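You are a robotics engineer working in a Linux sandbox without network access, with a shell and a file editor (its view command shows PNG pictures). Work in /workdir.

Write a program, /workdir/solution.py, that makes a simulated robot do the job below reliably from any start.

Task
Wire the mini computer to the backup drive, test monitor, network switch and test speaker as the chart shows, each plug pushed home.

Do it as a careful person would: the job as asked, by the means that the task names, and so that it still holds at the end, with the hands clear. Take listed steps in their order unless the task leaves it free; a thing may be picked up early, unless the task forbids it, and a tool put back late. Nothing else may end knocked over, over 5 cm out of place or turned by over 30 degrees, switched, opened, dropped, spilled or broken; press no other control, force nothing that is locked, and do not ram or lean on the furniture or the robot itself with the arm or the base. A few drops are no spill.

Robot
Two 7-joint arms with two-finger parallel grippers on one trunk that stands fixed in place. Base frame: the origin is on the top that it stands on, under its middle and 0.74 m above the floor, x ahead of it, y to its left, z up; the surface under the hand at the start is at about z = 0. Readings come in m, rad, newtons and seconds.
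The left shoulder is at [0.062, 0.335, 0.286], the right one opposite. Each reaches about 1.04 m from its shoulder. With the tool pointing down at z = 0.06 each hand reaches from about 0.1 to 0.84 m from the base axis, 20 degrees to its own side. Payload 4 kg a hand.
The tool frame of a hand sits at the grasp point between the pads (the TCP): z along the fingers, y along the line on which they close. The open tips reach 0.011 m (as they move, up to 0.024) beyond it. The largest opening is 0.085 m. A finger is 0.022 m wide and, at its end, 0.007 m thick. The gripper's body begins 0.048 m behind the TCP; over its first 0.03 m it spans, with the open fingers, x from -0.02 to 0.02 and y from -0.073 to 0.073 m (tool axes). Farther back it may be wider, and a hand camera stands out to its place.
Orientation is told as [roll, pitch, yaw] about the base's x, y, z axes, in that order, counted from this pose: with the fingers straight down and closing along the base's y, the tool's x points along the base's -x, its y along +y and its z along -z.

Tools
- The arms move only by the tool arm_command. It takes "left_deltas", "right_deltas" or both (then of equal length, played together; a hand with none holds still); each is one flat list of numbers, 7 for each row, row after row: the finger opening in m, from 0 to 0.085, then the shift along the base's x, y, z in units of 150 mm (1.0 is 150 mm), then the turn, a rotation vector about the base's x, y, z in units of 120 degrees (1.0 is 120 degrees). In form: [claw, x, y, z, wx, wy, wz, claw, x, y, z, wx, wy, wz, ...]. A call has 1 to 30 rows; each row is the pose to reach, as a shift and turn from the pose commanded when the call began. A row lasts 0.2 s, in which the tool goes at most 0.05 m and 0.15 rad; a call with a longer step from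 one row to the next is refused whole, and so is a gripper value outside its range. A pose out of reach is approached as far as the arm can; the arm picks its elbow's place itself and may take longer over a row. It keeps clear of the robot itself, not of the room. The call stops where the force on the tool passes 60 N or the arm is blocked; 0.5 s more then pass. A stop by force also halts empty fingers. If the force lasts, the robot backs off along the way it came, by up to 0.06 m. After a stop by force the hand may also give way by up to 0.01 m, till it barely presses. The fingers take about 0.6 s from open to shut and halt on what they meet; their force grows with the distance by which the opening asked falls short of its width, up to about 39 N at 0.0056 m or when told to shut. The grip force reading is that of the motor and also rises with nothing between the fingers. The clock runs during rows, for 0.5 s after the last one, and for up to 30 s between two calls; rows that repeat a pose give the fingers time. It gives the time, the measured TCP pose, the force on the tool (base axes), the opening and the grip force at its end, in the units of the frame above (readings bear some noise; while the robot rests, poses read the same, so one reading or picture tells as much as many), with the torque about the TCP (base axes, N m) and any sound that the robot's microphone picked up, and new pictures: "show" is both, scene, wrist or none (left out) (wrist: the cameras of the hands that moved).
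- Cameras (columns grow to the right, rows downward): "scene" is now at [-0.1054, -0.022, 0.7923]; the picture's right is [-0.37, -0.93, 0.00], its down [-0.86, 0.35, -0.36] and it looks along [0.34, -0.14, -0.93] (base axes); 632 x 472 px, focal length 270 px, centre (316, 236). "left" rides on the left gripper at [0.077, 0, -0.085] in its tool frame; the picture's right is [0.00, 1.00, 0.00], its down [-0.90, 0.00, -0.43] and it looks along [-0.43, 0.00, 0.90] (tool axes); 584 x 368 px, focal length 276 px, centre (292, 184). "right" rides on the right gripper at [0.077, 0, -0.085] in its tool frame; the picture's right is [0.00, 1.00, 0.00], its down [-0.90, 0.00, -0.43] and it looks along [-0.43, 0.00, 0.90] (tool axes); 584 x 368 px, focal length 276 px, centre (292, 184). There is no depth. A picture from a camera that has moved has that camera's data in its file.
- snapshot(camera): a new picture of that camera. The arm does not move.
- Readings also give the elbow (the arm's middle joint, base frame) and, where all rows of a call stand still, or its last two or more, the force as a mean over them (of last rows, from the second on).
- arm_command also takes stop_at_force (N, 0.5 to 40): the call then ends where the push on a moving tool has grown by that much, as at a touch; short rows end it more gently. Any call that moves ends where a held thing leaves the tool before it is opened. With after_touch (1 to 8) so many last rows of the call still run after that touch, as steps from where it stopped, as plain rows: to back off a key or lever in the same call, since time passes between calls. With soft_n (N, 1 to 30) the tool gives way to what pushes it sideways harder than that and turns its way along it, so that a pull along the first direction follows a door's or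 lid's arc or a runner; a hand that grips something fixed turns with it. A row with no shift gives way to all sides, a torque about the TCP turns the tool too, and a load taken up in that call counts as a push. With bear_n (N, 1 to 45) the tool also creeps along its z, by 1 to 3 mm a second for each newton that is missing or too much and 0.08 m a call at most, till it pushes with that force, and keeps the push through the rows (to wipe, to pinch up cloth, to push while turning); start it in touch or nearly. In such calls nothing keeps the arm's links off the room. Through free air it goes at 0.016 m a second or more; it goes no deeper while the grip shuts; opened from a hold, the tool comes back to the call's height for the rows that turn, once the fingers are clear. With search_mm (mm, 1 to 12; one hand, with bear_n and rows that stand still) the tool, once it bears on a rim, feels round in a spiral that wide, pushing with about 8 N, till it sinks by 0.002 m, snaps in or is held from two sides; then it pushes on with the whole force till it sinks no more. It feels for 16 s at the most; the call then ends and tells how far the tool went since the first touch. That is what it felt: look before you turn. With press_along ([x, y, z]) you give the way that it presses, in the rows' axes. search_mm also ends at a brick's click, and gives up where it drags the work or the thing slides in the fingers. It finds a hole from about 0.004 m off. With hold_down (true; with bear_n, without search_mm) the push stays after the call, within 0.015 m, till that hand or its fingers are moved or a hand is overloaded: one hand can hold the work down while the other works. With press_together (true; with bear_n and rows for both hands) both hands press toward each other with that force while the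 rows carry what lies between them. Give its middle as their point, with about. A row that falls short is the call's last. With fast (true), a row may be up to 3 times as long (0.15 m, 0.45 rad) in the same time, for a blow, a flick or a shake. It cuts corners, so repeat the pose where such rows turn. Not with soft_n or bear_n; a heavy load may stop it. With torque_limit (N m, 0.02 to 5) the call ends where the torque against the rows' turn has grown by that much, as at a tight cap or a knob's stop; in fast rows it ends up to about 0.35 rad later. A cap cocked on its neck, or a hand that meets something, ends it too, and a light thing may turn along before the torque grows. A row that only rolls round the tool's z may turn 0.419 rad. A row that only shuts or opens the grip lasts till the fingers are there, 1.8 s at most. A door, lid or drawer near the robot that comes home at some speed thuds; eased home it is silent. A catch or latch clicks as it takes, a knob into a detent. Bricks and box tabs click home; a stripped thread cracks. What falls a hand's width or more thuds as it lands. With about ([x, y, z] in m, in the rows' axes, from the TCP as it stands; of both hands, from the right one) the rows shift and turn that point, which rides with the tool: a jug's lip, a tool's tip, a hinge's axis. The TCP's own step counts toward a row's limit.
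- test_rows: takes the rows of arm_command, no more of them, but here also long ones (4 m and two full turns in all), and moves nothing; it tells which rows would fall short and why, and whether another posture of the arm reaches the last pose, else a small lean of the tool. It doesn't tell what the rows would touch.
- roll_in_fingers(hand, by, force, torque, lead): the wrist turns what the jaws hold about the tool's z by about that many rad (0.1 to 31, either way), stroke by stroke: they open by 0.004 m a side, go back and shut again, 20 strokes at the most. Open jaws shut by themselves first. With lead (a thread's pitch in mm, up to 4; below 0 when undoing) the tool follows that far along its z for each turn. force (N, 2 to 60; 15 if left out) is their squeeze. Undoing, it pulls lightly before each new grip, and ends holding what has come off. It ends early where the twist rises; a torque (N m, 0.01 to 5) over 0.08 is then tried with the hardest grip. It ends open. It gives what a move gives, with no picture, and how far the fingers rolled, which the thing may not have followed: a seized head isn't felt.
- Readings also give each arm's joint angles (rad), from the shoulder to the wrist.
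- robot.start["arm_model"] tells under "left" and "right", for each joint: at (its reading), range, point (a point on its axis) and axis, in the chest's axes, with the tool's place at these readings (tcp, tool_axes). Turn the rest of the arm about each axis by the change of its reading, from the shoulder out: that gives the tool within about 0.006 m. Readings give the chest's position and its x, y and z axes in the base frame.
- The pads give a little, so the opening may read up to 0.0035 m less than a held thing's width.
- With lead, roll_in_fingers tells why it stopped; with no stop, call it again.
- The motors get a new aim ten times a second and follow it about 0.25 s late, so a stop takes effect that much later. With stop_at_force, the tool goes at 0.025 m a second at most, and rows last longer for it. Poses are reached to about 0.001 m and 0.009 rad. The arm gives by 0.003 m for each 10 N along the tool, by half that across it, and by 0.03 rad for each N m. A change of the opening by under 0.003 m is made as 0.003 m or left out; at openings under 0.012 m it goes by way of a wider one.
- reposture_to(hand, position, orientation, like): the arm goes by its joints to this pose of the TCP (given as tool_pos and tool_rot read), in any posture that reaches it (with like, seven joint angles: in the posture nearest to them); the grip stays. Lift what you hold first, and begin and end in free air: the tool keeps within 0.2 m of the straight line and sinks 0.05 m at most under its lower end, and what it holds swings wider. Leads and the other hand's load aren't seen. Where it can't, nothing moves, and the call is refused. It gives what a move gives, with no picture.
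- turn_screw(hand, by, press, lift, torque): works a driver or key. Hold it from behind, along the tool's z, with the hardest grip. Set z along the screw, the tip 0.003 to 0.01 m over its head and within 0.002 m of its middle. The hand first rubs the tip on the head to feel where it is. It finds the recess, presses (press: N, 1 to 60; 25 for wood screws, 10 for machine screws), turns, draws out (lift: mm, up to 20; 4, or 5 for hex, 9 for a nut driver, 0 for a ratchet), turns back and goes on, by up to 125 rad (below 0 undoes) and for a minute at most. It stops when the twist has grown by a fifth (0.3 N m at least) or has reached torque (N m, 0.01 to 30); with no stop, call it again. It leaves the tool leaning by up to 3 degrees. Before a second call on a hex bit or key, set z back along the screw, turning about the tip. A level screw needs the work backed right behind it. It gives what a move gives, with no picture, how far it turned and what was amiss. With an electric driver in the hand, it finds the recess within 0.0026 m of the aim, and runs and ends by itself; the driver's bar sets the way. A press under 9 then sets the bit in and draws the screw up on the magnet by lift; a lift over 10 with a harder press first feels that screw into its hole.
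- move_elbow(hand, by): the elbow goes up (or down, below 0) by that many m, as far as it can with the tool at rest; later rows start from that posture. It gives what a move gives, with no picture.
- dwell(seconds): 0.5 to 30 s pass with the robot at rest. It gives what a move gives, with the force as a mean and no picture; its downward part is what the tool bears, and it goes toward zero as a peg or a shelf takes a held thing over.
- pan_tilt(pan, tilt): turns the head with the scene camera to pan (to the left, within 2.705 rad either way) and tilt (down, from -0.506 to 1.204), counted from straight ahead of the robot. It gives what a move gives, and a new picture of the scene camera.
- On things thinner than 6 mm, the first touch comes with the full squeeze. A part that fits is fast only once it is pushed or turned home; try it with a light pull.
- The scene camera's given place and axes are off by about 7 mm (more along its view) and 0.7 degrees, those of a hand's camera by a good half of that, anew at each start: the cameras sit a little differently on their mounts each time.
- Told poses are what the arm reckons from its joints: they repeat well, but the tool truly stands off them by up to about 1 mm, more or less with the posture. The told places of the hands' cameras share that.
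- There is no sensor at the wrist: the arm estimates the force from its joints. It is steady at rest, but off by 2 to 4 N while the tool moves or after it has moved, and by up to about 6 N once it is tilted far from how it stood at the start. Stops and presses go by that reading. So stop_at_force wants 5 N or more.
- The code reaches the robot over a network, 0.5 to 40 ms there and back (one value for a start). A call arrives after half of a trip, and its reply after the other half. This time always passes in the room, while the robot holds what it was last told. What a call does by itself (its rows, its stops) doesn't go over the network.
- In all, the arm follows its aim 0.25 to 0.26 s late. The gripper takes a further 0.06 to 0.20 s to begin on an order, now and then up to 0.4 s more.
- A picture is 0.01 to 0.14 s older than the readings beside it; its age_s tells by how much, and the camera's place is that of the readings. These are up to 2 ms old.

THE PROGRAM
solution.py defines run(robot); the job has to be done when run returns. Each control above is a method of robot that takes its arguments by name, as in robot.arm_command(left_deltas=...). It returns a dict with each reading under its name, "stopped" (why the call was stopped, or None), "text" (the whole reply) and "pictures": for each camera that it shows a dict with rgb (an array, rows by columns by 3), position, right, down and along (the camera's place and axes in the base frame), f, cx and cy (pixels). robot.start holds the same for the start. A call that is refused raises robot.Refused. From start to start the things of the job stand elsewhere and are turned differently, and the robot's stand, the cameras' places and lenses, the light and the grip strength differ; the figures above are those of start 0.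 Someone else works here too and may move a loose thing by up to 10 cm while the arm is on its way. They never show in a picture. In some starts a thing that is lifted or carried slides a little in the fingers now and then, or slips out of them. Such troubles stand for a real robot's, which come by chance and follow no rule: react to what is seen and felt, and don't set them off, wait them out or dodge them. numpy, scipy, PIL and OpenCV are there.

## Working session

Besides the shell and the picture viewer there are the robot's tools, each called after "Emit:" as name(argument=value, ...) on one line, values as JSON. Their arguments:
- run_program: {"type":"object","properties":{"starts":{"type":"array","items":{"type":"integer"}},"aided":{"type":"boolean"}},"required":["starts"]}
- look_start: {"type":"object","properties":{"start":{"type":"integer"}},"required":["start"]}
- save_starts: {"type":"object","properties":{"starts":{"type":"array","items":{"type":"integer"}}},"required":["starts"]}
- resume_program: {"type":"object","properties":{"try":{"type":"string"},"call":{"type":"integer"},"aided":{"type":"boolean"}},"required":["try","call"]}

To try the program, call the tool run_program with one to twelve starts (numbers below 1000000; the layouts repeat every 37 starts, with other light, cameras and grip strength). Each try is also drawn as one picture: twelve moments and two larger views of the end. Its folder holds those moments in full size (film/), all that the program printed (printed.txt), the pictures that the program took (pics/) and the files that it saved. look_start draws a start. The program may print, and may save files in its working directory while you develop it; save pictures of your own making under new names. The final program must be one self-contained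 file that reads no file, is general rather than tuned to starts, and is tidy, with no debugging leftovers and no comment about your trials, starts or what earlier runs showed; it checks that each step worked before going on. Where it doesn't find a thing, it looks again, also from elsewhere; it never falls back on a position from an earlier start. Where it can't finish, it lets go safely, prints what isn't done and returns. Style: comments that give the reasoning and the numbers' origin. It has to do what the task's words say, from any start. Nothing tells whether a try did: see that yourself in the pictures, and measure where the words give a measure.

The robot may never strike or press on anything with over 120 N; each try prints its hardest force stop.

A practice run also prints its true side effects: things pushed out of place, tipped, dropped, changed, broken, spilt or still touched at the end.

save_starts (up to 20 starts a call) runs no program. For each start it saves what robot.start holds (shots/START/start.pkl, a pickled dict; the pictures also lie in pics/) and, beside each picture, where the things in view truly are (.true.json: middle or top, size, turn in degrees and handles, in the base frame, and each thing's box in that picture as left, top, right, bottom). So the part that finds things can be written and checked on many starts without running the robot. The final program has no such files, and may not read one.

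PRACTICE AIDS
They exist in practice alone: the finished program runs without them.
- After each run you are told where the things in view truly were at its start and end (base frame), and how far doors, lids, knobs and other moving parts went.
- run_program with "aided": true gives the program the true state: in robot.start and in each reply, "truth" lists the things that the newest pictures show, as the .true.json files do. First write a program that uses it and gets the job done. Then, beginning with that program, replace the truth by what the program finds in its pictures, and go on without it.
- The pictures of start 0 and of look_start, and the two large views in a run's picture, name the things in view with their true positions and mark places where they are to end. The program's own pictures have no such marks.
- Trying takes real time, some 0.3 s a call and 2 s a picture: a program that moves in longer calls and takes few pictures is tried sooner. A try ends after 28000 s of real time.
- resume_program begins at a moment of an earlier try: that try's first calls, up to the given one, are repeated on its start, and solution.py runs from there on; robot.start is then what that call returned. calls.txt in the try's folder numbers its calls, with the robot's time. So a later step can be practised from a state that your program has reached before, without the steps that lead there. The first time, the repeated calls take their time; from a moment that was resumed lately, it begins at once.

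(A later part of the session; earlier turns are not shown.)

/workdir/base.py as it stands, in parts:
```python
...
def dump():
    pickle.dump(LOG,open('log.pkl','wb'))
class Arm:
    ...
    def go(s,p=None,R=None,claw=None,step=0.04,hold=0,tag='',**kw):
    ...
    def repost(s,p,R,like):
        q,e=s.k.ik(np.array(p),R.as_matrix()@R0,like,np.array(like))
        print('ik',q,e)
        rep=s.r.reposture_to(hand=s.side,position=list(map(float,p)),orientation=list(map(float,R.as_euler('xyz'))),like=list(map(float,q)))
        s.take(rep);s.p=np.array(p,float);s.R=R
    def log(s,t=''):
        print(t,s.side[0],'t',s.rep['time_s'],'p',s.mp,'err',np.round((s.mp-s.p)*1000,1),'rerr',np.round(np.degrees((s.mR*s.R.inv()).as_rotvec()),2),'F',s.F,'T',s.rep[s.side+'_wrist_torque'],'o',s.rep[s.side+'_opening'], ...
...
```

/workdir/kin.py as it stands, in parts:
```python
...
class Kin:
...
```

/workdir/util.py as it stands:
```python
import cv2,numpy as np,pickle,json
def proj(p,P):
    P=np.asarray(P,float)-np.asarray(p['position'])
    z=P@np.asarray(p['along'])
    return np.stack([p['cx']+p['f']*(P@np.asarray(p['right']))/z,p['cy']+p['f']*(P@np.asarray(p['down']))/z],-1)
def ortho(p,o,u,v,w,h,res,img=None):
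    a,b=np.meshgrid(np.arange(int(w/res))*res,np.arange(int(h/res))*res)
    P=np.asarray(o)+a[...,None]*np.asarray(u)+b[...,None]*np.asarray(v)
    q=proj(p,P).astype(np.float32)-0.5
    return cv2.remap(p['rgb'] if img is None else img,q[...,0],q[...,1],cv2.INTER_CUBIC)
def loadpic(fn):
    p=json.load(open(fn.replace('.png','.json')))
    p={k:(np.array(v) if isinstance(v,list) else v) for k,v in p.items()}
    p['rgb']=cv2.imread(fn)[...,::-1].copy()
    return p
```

Emit:
run_program(starts=[0], aided=true)

```text
start 0: the program ran to its end; ended at 48 s after 28 calls; force stops 0; side effects: none; picture: runs/003_start0/film.png
truly, at the start (base frame, m): white usb lead middle [0.235, 0.106, 0.003]; white plug middle [0.256, 0.016, 0.006], turned -127.0 degrees; white plug middle [0.328, 0.112, 0.006], turned -127.0 degrees; red video lead middle [0.185, 0.13, 0.003]; red plug middle [0.314, -0.01, 0.006], turned -83.0 degrees; red plug middle [0.273, 0.3, 0.006], turned -83.0 degrees; yellow network lead middle [0.201, -0.213, 0.003]; yellow plug middle [0.285, -0.155, 0.007], turned -99.0 degrees; yellow plug middle [0.264, -0.293, 0.007], turned -99.0 degrees; green audio lead middle [0.2, -0.273, 0.003]; green plug middle [0.29, -0.092, 0.006], turned -83.0 degrees; green plug middle [0.332, -0.426, 0.006], turned -83.0 degrees; test speaker middle [0.447, -0.402, 0.075], turned -101.0 degrees; backup drive middle [0.454, 0.125, 0.055], turned -94.0 degrees; network switch middle [0.428, -0.254, 0.031], turned -91.0 degrees; mini computer middle [0.446, -0.052, 0.032], turned -93.0 degrees
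truly, at the end (base frame, m): white usb lead middle [0.235, 0.106, 0.003]; white plug middle [0.256, 0.016, 0.006], turned -127.0 degrees; white plug middle [0.328, 0.112, 0.006], turned -127.0 degrees; red video lead middle [0.185, 0.13, 0.003]; red plug middle [0.314, -0.01, 0.006], turned -83.0 degrees; red plug middle [0.273, 0.3, 0.006], turned -83.0 degrees; yellow network lead middle [0.201, -0.213, 0.003]; yellow plug middle [0.285, -0.155, 0.007], turned -99.0 degrees; yellow plug middle [0.264, -0.293, 0.007], turned -99.0 degrees; green audio lead middle [0.2, -0.273, 0.003]; green plug middle [0.29, -0.092, 0.006], turned -83.0 degrees; green plug middle [0.332, -0.426, 0.006], turned -83.0 degrees; mini computer middle [0.446, -0.052, 0.032], turned -93.0 degrees; backup drive middle [0.454, 0.125, 0.055], turned -94.0 degrees; test speaker middle [0.447, -0.402, 0.075], turned -101.0 degrees; network switch middle [0.428, -0.254, 0.031], turned -91.0 degrees
2   0.44 -0.41  2.37  0.52  0.36  2.5 ] elb [0.23 0.37 0.67]
 l t 19.8 p [0.3502 0.1999 0.1205] err [ 0.2 -0.1  0.5] rerr [ 0.28 -0.03 -0.06] F [-1.   0.6  1.1] T [-0.03, -0.06, 0.08] o 0.0852 0.0 q [ 0.15  0.29 -0.42  2.33  0.5   0.46  2.15] elb [0.18 0.32 0.69]
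 l t 22.9 p [ 0.3292 -0.2546  0.05  ] err [-0.8 -0.6  0. ] rerr [0.1  0.08 0.05] F [-1.1  1.   0.4] T [-0.02, -0.03, 0.1] o 0.0852 0.0 q [ 1.25  0.99 -0.17  1.23  0.71  0.96  1.37] elb [ 0.18 -0.    0.52]
 l t 24.4 p [ 0.3305 -0.3899  0.0701] err [0.5 0.1 0.1] rerr [ 0.12  0.01 -0.01] F [-2.1 -0.4  1.5] T [0.29, -0.07, 0.15] o 0.0852 0.1 q [ 1.22  1.   -0.17  1.22  0.83  0.47  1.29] elb [ 0.19 -0.    0.51]
 l t 27.2 p [ 0.305  -0.1549  0.03  ] err [0.  0.1 0. ] rerr [ 0.21 -0.1  -0.05] F [0.7 1.5 0.6] T [-0.16, 0.28, 0.04] o 0.0852 0.1 q [ 1.07  0.84 -0.27  1.65  0.73  0.68  1.48] elb [0.22 0.06 0.57]
 l t 29.3 p [ 0.3098 -0.0922  0.0303] err [-0.2 -0.2  0.3] rerr [0.17 0.01 0.15] F [-0.1 -0.9  0.4] T [0.19, -0.07, 0.11] o 0.0852 0.0 q [ 1.07  0.78 -0.19  1.78  0.68  0.65  1.25] elb [0.21 0.08 0.59]
 l t 31.3 p [ 0.3335 -0.0097  0.0301] err [-0.5  0.3  0.1] rerr [ 0.   -0.01 -0.01] F [ 0.8  1.6 -0.7] T [-0.09, 0.09, 0.13] o 0.0852 0.1 q [ 0.98  0.69 -0.11  2.01  0.76  0.46  1.26] elb [0.21 0.11 0.61]
 l t 34.2 p [0.2759 0.0166 0.03  ] err [-0.1  0.6  0. ] rerr [ 0.17 -0.14 -0.01] F [-1.4  1.  -1.8] T [-0.16, -0.21, -0.02] o 0.0852 0.1 q [ 1.24  0.6   0.25  2.33  1.34 -0.04  1.4 ] elb [0.14 0.11 0.63]
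 l t 39.2 p [ 0.2699 -0.01    0.0299] err [-0.1  0.  -0.1] rerr [-0.1  -0.11  0.04] F [-0.8 -0.2  1.6] T [0.09, -0.14, 0.06] o 0.0852 0.1 q [1.12 0.77 0.02 1.78 0.14 0.84 0.36] elb [0.19 0.07 0.59]
 l t 42.5 p [ 0.3002 -0.      0.2002] err [ 0.2 -0.   0.2] rerr [-0.23 -0.14  0.07] F [-0.3 -1.3  0.3] T [0.29, -0.08, 0.04] o 0.0852 0.0 q [ 0.72  0.33 -0.43  1.89  0.38  0.91  1.79] elb [0.16 0.25 0.68]
 l t 44.6 p [ 0.3002 -0.      0.2001] err [ 0.2 -0.   0.1] rerr [-0.23 -0.14  0.07] F [-0.3 -1.2  0.3] T [0.29, -0.07, 0.03] o 0.0396 0.1 q [ 0.72  0.33 -0.43  1.89  0.38  0.91  1.79] elb [0.17 0.25 0.68]
 l t 46.5 p [ 0.3002 -0.      0.2001] err [ 0.2 -0.   0.1] rerr [-0.23 -0.14  0.07] F [-0.4 -1.1  0.3] T [0.27, -0.09, 0.02] o 0.0195 0.0 q [ 0.72  0.33 -0.43  1.89  0.38  0.91  1.79] elb [0.17 0.25 0.68]
 l t 48.5 p [ 0.3002 -0.      0.2001] err [ 0.2 -0.   0.1] rerr [-0.23 -0.14  0.07] F [-0.3 -1.3  0.2] T [0.29, -0.07, 0.04] o 0.0 31.3 q [ 0.72  0.33 -0.43  1.89  0.38  0.91  1.79] elb [0.17 0.25 0.68]
```

```bash
cd /workdir; ls runs/003_start0; head -12 runs/003_start0/printed.txt | cut -c1-250; python3 -c "
import cv2,numpy as np,pickle
L=pickle.load(open('runs/003_start0/log.pkl','rb'))
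print([(i,t) for i,(s,t,r) in enumerate(L)])
ims=[L[i][2]['pictures']['left']['rgb'][::-1,::-1,::-1] for i in (0,8,9,10,11,12,13,14,15)]
ims=[cv2.resize(i,None,fx=1.1,fy=1.1,interpolation=cv2.INTER_CUBIC) for i in ims]
cv2.imwrite('v/a.png',np.vstack([np.hstack(ims[i:i+3]) for i in (0,3,6)]))"
```

```text
calls.txt
film
film.png
log.pkl
pics
printed.txt
solution.py
 l t 1.8 p [ 0.2993 -0.0001  0.1497] err [-0.7 -0.1 -0.3] rerr [-0.    0.23  0.17] F [-0.6  1.5 -0.7] T [-0.09, -0.04, -0.06] o 0.0852 0.1 q [1.19 0.37 0.01 2.06 0.54 0.65 1.54] elb [0.12 0.19 0.68]
 l t 3.1 p [ 0.34   -0.0503  0.0499] err [ 0.  -0.3 -0.1] rerr [-0.11  0.23  0.08] F [-0.8  0.6  1.1] T [0.02, -0.02, 0.02] o 0.0852 0.0 q [1.19 0.67 0.08 1.95 0.64 0.45 1.43] elb [0.16 0.09 0.61]
 l t 4.5 p [0.3397 0.0001 0.0497] err [-0.3  0.1 -0.3] rerr [ 0.16 -0.16 -0.01] F [-0.9  1.1 -0.1] T [-0.12, -0.16, -0.01] o 0.0852 0.1 q [ 1.51  0.67  0.61  2.27  1.02 -0.09  1.39] elb [0.08 0.07 0.61]
 l t 6.4 p [ 0.3406 -0.0997  0.0501] err [0.6 0.3 0.1] rerr [ 0.18 -0.04 -0.1 ] F [-0.4 -0.2 -1. ] T [0.1, -0.14, 0.04] o 0.0852 0.1 q [1.36 0.81 0.19 1.66 0.46 0.74 1.2 ] elb [0.13 0.03 0.57]
 l t 7.9 p [ 0.3303 -0.0496  0.0697] err [ 0.3  0.4 -0.3] rerr [ 0.   -0.11  0.11] F [1.1 0.6 1.8] T [0.02, 0.34, -0.07] o 0.0852 0.1 q [1.8  0.79 0.6  2.08 0.91 0.35 0.89] elb [-0.    0.03  0.58]
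 l t 9.8 p [ 0.3399 -0.0506  0.0604] err [-0.1 -0.6  0.4] rerr [ 0.11 -0.   -0.11] F [-1.  -1.7  1. ] T [0.32, -0.1, 0.04] o 0.0852 0.0 q [ 0.73  0.72 -0.32  1.74  0.32  0.74  1.93] elb [0.27 0.15 0.6 ]
 l t 11.6 p [ 0.3396 -0.0504  0.0799] err [-0.4 -0.4 -0.1] rerr [ 0.07 -0.06  0.06] F [-1.6  2.2 -0.8] T [-0.16, -0.17, -0.16] o 0.0852 0.0 q [ 1.21  0.84 -0.05  1.52  0.56  1.15  1.64] elb [0.18 0.04 0.57]
 l t 13.9 p [ 0.3403 -0.0495  0.0799] err [ 0.3  0.5 -0.1] rerr [ 0.27 -0.12  0.22] F [ 0.6 -1.2  0.2] T [0.23, 0.1, 0.08] o 0.0852 0.2 q [ 1.37  0.59  0.54  2.31  0.71 -0.33  1.32] elb [0.11 0.1  0.63]
 l t 15.7 p [0.3398 0.1254 0.0499] err [-0.2  0.4 -0.1] rerr [-0.11  0.12  0.19] F [ 0.5  0.1 -0.5] T [0.1, 0.0, 0.09] o 0.0852 0.0 q [ 1.3   0.58  0.59  2.45  0.88 -0.07  1.42] elb [0.13 0.11 0.64]
 l t 17.2 p [0.35   0.1994 0.1007] err [ 0.  -0.6  0.7] rerr [ 0.23 -0.2  -0.25] F [-0.7 -1.8  0.1] T [0.3, -0.02, 0.08] o 0.0852 0.1 q [ 0.26  0.33 -0.3   2.36  0.55  0.36  2.1 ] elb [0.19 0.3  0.68]
 l t 18.5 p [0.3496 0.2958 0.0699] err [-0.4 -0.2 -0.1] rerr [-0.29  0.08 -0.19] F [ 0.8  1.4 -0.9] T [-0.14, 0.06, -0.02] o 0.0852 0.1 q [-0.2   0.44 -0.41  2.37  0.52  0.36  2.5 ] elb [0.23 0.37 0.67]
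 l t 19.8 p [0.3502 0.1999 0.1205] err [ 0.2 -0.1  0.5] rerr [ 0.28 -0.03 -0.06] F [-1.   0.6  1.1] T [-0.03, -0.06, 0.08] o 0.0852 0.0 q [ 0.15  0.29 -0.42  2.33  0.5   0.46  2.15] elb [0.18 0.32 0.69]
[(0, ''), (1, ''), (2, 'pc'), (3, 'pc'), (4, 'pc'), (5, 'pc'), (6, 'pc'), (7, 'pc'), (8, 'pc'), (9, 'drive'), (10, 'mon'), (11, 'sw'), (12, 'spk'), (13, 'plug'), (14, 'plug'), (15, 'plug'), (16, 'plug'), (17, 'plug'), (18, 'over'), (19, 'claw'), (20, 'claw'), (21, 'claw')]
```

View /workdir/v/a.png

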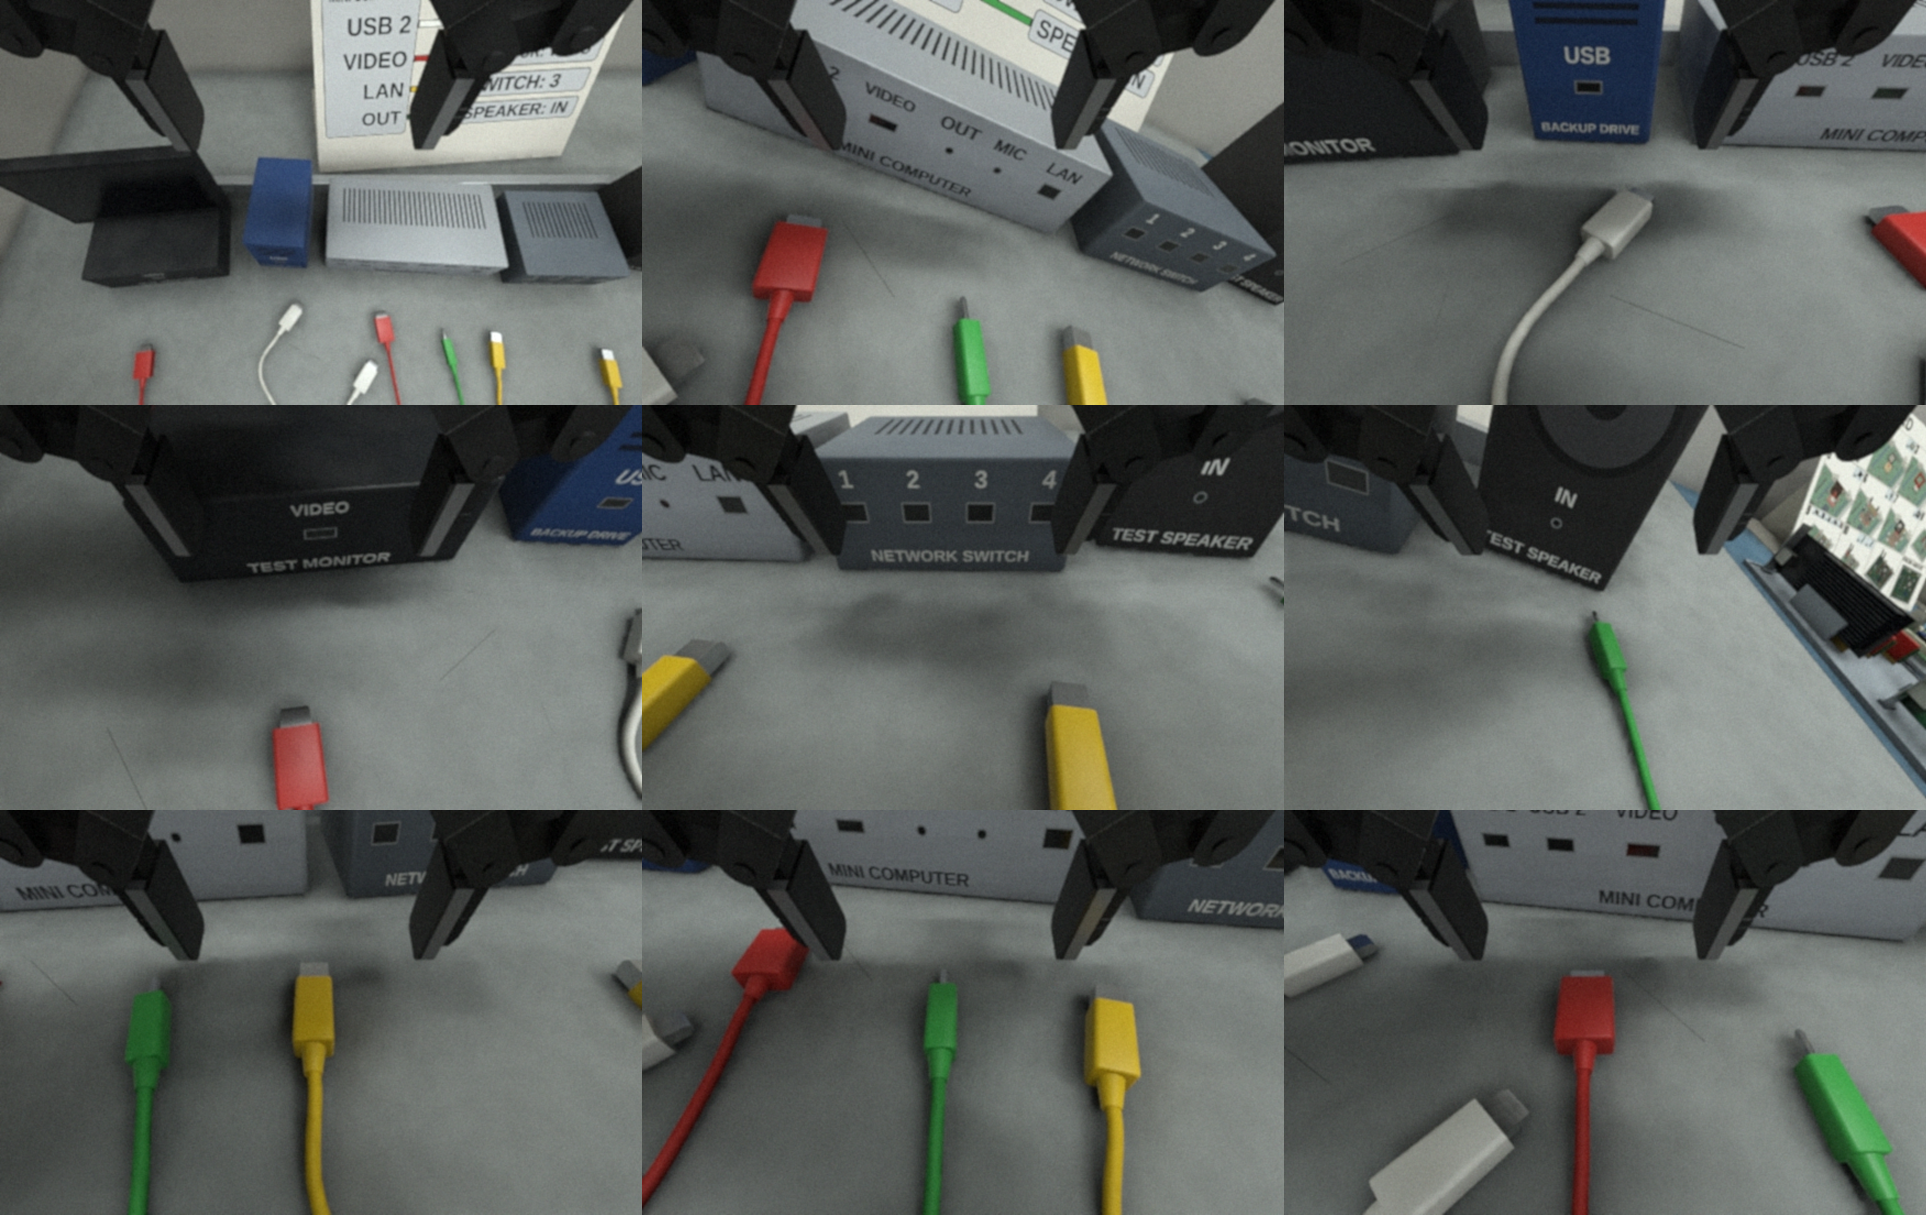

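```bash
cd /workdir; cat > ba1.py <<'E'
from util import *
from scipy.optimize import least_squares
from scipy.spatial.transform import Rotation as Rot
np.set_printoptions(precision=4,suppress=True,linewidth=200)
L=pickle.load(open('runs/003_start0/log.pkl','rb'))
pics=[r['pictures']['left'] for s,t,r in L]
def cam(p,c):
    R=np.array([p['right'],p['down'],p['along']]).T
    R=Rot.from_matrix(R).as_matrix()
    R2=R@Rot.from_rotvec(c[3:6]).as_matrix()
    q=dict(p);q.update(position=p['position']+R@c[:3],right=R2[:,0],down=R2[:,1],along=R2[:,2]);return q
def face(c,yaw,w,h):
    n=np.array([np.cos(yaw),np.sin(yaw),0]);u=np.array([n[1],-n[0],0])
    return np.array([c[0],c[1],h])-0.06*n-u*w/2,u,np.array([0,0,-1.])
if __name__=='__main__':
    o,u,v=face((.446,-.052),np.radians(-3),.25,.07)
    ims=[ortho(pics[i],o,u,v,.25,.08,.0003)[...,::-1] for i in (2,3,4,5,6,7,8,15)]
    cv2.imwrite('v/a.png',np.vstack([np.hstack(ims[i:i+2]) for i in (0,2,4,6)]))
    for s,t,r in L[2:5]:
        p=r['pictures']['left'];R=Rot.from_euler('xyz',r['left_tool_rot']).as_matrix()@np.diag([-1,1,-1])
        print(R.T@(p['position']-r['left_tool_pos']),R.T@p['right'],R.T@p['down'],R.T@p['along'],p['f'])
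E
python3 ba1.py
```

```text
[ 0.0765  0.0006 -0.084 ] [-0.0005  1.     -0.0021] [-0.9028 -0.0015 -0.4301] [-0.4301  0.0018  0.9028] 275.7
[ 0.0764  0.001  -0.0844] [-0.0007  1.0001 -0.0001] [-0.9034 -0.0006 -0.4287] [-0.4287 -0.0002  0.9035] 275.7
[ 0.0764  0.0003 -0.0842] [-0.0001  1.     -0.0021] [-0.9028 -0.0011 -0.43  ] [-0.43    0.0019  0.9028] 275.7
```

View /workdir/v/a.png

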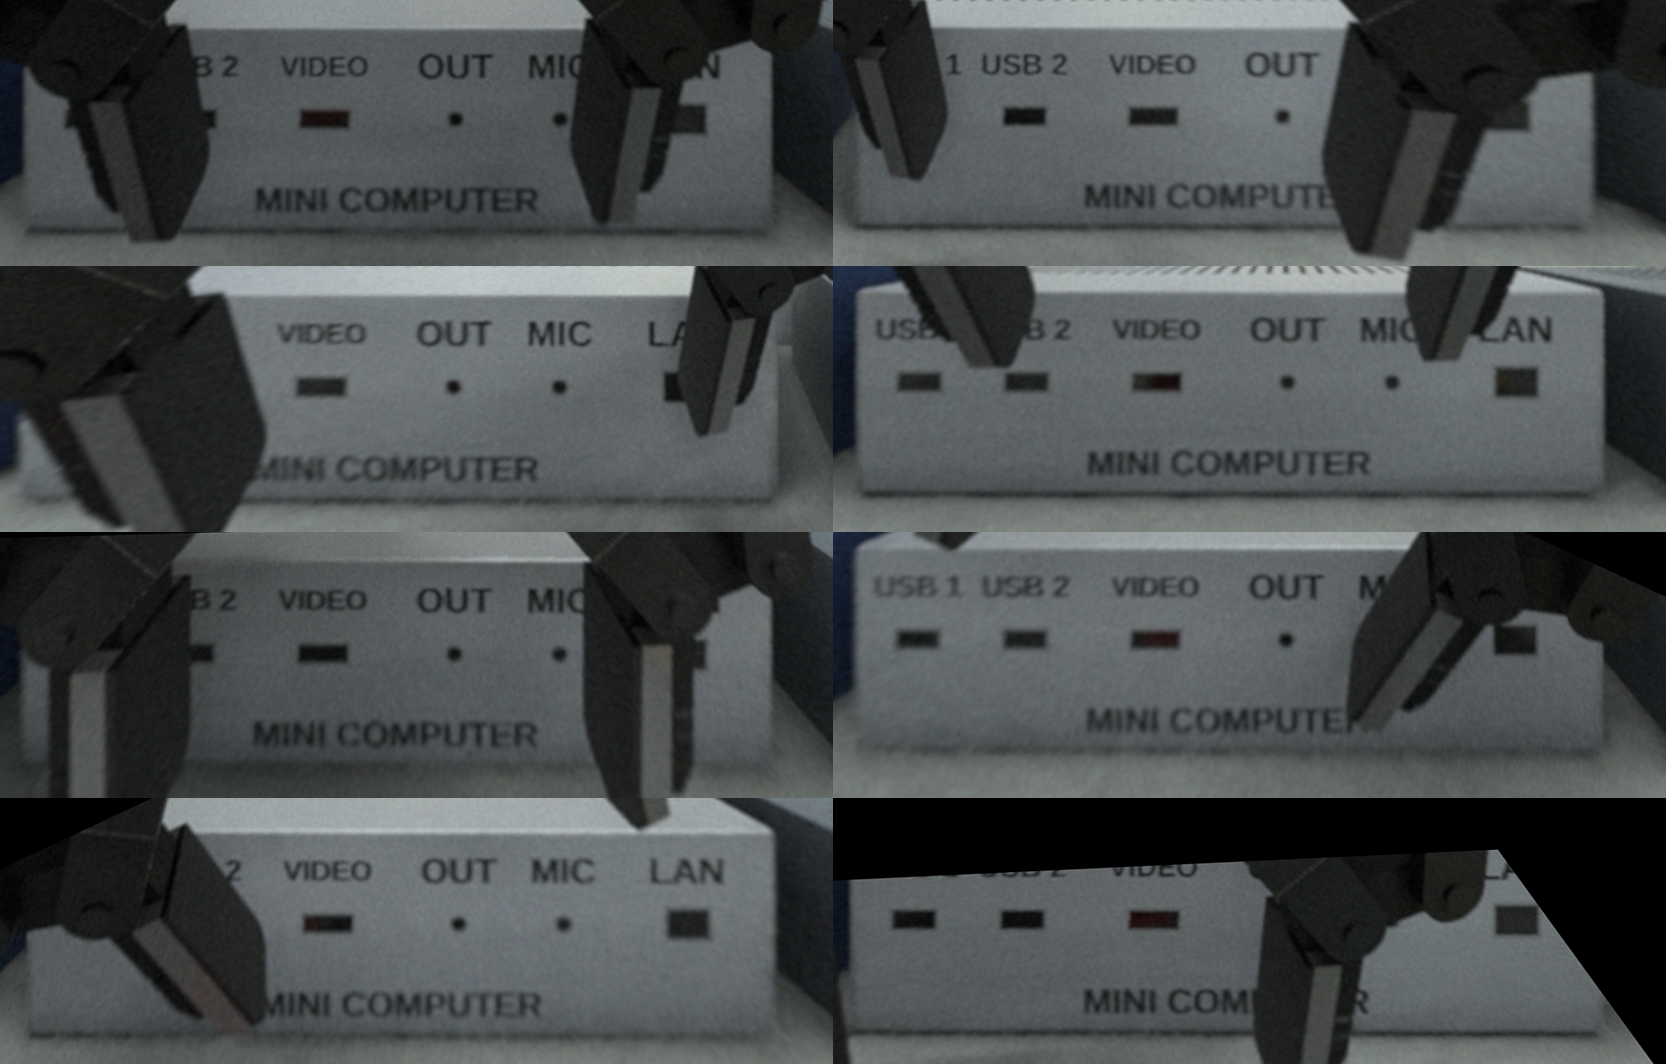

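```bash
cd /workdir; cat > ba2.py <<'E'
from ba1 import *
from kin import Kin
st=pickle.load(open('shots/0/start.pkl','rb'));K=Kin(st,'left')
def ori(yaw=0,lean=0,roll=0):
    return Rot.from_euler('z',np.radians(yaw))*Rot.from_euler('x',np.radians(roll))*Rot.from_euler('y',-np.radians(lean))
cmd=[((0.34,-0.05,0.05),(0,20)),((0.34,0.0,0.05),(-20,25)),((0.34,-0.1,0.05),(20,25)),((0.33,-0.05,0.07),(0,40)),((0.34,-0.05,0.06),(0,0)),((0.34,-0.05,0.08),(0,20,25)),((0.34,-0.05,0.08),(0,20,-25))]
for (c,o),(s,t,r) in zip(cmd,L[2:]):
    p=r['pictures']['left'];R=ori(*o).as_matrix()@np.diag([-1,1,-1])
    print(R.T@(p['position']-c),R.T@p['right'],R.T@p['down'], np.array(r['left_tool_pos'])-c)
o,u,v=face((.446,-.052),np.radians(-3),.25,.07)
res=.0002
U=np.array([.026,.058,.097,.136,.168,.205]);SZ=[(.013,.0055),(.013,.0055),(.015,.0055),(.004,.004),(.004,.004),(.012,.009)]
vis={2:[2,3],3:[1,2,3],4:[2,3,4],5:[0,1,2,3,4,5],6:[2,3,4],7:[0,1,2,3],8:[2,3,4,5],15:[0,1,2,5],14:[2,3,4,5],13:[5]}
obs=[]
for i,js in vis.items():
    g=ortho(pics[i],o,u,v,.25,.08,res).astype(float)[...,1]
    for j in js:
        c=np.array([U[j],.0355])/res
        for it in range(4):
            w,h=(np.array(SZ[j])/2+.003)/res
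            P=cv2.getRectSubPix(g.astype(np.float32),(int(2*w)|1,int(2*h)|1),tuple(c))
            bg=np.percentile(P,75);fg=np.percentile(P[P<bg-15],30)
            m=np.clip((bg-P)/(bg-fg)*2.5-.75,0,1);M=cv2.moments(m)
            c+=np.array([M['m10'],M['m01']])/M['m00']-(np.array(P.shape[::-1])-1)/2
        sz=np.sqrt(12*np.array([M['mu20'],M['mu02']])/M['m00'])*res
        obs.append((i,j,proj(pics[i],o+u*c[0]*res+v*c[1]*res)));print(i,j,(c*res*1000).round(2),(sz*1000).round(2))
def f(x,k=False):
    o,u,v=face(x[6:8],x[8],0,0);r=[]
    for i,j,q in obs:
        uu=np.r_[x[9:15]]
        p=cam(pics[i],x[:6]);z=proj(p,o+u*uu[j]-v*x[15])-[292,184]
        z=z*(1+x[16]*(z@z)/276**2+x[17])
        r+=list(z+[292,184]-q)
    return np.r_[r,(x[6:8]-[.446,-.052])*100,x[16:]*(0 if k else 1e4),x[:3]*30,x[3:6]*20]
for k in (0,1):
    s=least_squares(f,np.r_[np.zeros(6),.446,-.052,-.05,U-.125,.035,0,0],args=(k,),x_scale=.001)
    print(s.x[:3]*1000,np.degrees(s.x[3:6]),s.x[6:8],np.degrees(s.x[8]),s.x[9:16]*1000,s.x[16:],np.sqrt(np.mean(s.fun**2)))
    print(s.fun[:2*len(obs)].round(1))
E
python3 ba2.py
```

```text
[ 0.0762  0.0003 -0.0842] [ 0.0014  1.     -0.0008] [-0.9045  0.0008 -0.4265] [ 0.     -0.0003 -0.0001]
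[ 0.077   0.0008 -0.0841] [-0.0024  1.0001 -0.0033] [-0.9027 -0.0036 -0.4302] [-0.0003  0.0001 -0.0003]
[ 0.0759  0.0005 -0.0838] [-0.0029  1.     -0.0038] [-0.9021 -0.0043 -0.4315] [0.0006 0.0003 0.0001]
[ 0.0765  0.0008 -0.0839] [ 0.0001  1.     -0.0032] [-0.9028 -0.0013 -0.43  ] [ 0.0003  0.0004 -0.0003]
[ 0.0764  0.     -0.0848] [-0.0006  1.     -0.0039] [-0.9031 -0.0023 -0.4296] [-0.0001 -0.0006  0.0004]
[ 0.0767  0.0003 -0.0845] [-0.0004  1.0001 -0.004 ] [-0.9036 -0.002  -0.4285] [-0.0004 -0.0004 -0.0001]
[ 0.0761  0.0006 -0.0842] [ 0.0013  1.     -0.0078] [-0.9022 -0.0022 -0.4314] [ 0.0003  0.0005 -0.0001]
2 2 [97.28 35.63] [14.39  5.21]
2 3 [136.55  35.73] [3.79 3.64]
3 1 [57.34 34.79] [12.33  5.09]
3 2 [95.89 34.85] [14.33  5.15]
3 3 [134.77  34.89] [4.05 3.93]
4 2 [96.28 36.21] [14.57  5.49]
4 3 [135.92  36.24] [4.08 3.85]
4 4 [167.72  36.3 ] [3.92 3.76]
5 0 [25.83 34.74] [12.72  5.4 ]
5 1 [56.85 33.93] [15.    8.35]
5 2 [97.25 34.77] [14.13  5.23]
5 3 [136.22  34.8 ] [3.86 3.68]
5 4 [167.59  34.84] [3.85 3.8 ]
5 5 [204.94  34.82] [12.49  8.68]
6 2 [96.72 36.39] [14.52  5.11]
6 3 [136.2   36.56] [3.93 3.88]
6 4 [167.68  36.63] [3.95 3.93]
7 0 [25.29 32.12] [12.39  5.23]
7 1 [57.5  32.16] [12.6  5.3]
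7 2 [96.64 32.22] [14.29  5.18]
7 3 [135.82  32.32] [3.95 3.87]
8 2 [98.25 37.64] [14.42  5.12]
8 3 [137.49  37.75] [4.03 3.88]
8 4 [168.97  37.81] [4.24 4.1 ]
8 5 [206.37  37.83] [12.27  8.45]
15 0 [24.22 36.4 ] [12.57  5.34]
15 1 [56.7  36.41] [12.56  5.28]
15 2 [96.13 36.43] [14.64  5.27]
15 5 [207.54  35.05] [17.58 11.98]
14 2 [96.62 36.66] [14.48  5.42]
14 3 [136.18  36.68] [3.95 3.79]
14 4 [167.9   36.65] [3.87 3.68]
14 5 [205.67  36.63] [12.79  8.91]
13 5 [206.92  36.26] [12.35  8.54]
[-10.439    0.1787  -2.7795] [-0.1769  1.1376 -0.4025] [ 0.4459 -0.052 ] -2.912047031517929 [-94.5645 -61.7701 -21.7462  18.0023  49.6844  87.8276  36.3581] [ 0. -0.] 0.6405011064450726
[ 1.   0.   1.   0.2  0.6  0.4 -0.4  0.5 -0.9  0.6 -0.1 -0.3  0.5 -0.2  1.  -0.1 -0.4  0.3 -1.8 -1.1  0.4 -0.   0.1 -0.2 -0.1 -0.3 -1.4 -0.6  0.3 -0.1  0.2  0.3 -0.5  0.6 -0.4 -0.3 -0.1 -0.4 -0.1
 -0.2 -0.3 -0.  -0.2 -0.3 -0.2 -0.3 -0.3 -0.4 -1.3 -0.9  0.5 -0.2  0.8  0.1  0.   0.5  2.3 -1.4 -0.9  0.1 -0.4  0.5 -0.1  0.8 -1.   1.2  0.5  1. ]
[-7.43   -1.7272 -5.298 ] [-0.4937  0.2588 -0.1289] [ 0.4457 -0.052 ] -3.2261599354316037 [-94.545  -62.1016 -21.7879  18.2191  50.1491  88.1885  35.953 ] [0.0307 0.0007] 0.4016191346307508
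[ 0.5 -0.2  0.8 -0.2  0.4  0.3 -0.3  0.1 -0.2  0.1  0.1 -0.3  0.1 -0.6  0.5 -0.5  0.2  0.6 -1.5 -1.   0.2  0.1  0.2 -0.1  0.3 -0.  -0.3 -0.  -0.2 -0.2 -0.  -0.3 -0.2 -0.1 -0.5 -0.1 -0.  -0.4 -0.2
 -0.3 -0.1 -0.2 -0.3 -0.  -0.2 -0.3  0.1 -0.3 -0.1 -0.6  0.   0.7  0.8  0.2  0.3  0.   0.9  0.6 -0.1  0.9 -0.5  0.3 -0.4  0.1 -0.6  0.4 -0.2  0.7]
```

```bash
cd /workdir; cat base.py > solution.py; cat >> solution.py <<'E'
def run(robot):
    L=Arm(robot,'left');R=Arm(robot,'right')
    rng=np.random.default_rng(1)
    R.repost([0.42,-0.5,0.33],ori(0,0),[-0.1,0.4,0.6,1.4,-0.2,1.5,-2.4]);R.log()
    for A,sg in ((L,1),(R,-1)):
        if A is R:
            L.go([0.36,0.0,0.25],ori(0,10));L.go([0.40,0.3,0.33],ori(0,0));L.log()
            R.repost([0.35,-0.05,0.25],ori(0,10),[-0.8,0.4,0,1.7,0,1,2.3]);R.log()
        A.go([0.35,-0.03,0.2],ori(0,20))
        for i in range(16):
            yaw=rng.uniform(-25,25);lean=rng.uniform(15,45);roll=rng.uniform(-15,15)
            p=[rng.uniform(0.31,0.36),-0.03-sg*0.03+rng.uniform(-0.06,0.06),rng.uniform(0.085,0.2)]
            A.go(p,ori(yaw,lean,roll),show='wrist',hold=1,tag='cal');A.log()
        A.go([0.34,-0.03,0.2],ori(0,15))
    dump()
E
```

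```text
(no output)
```

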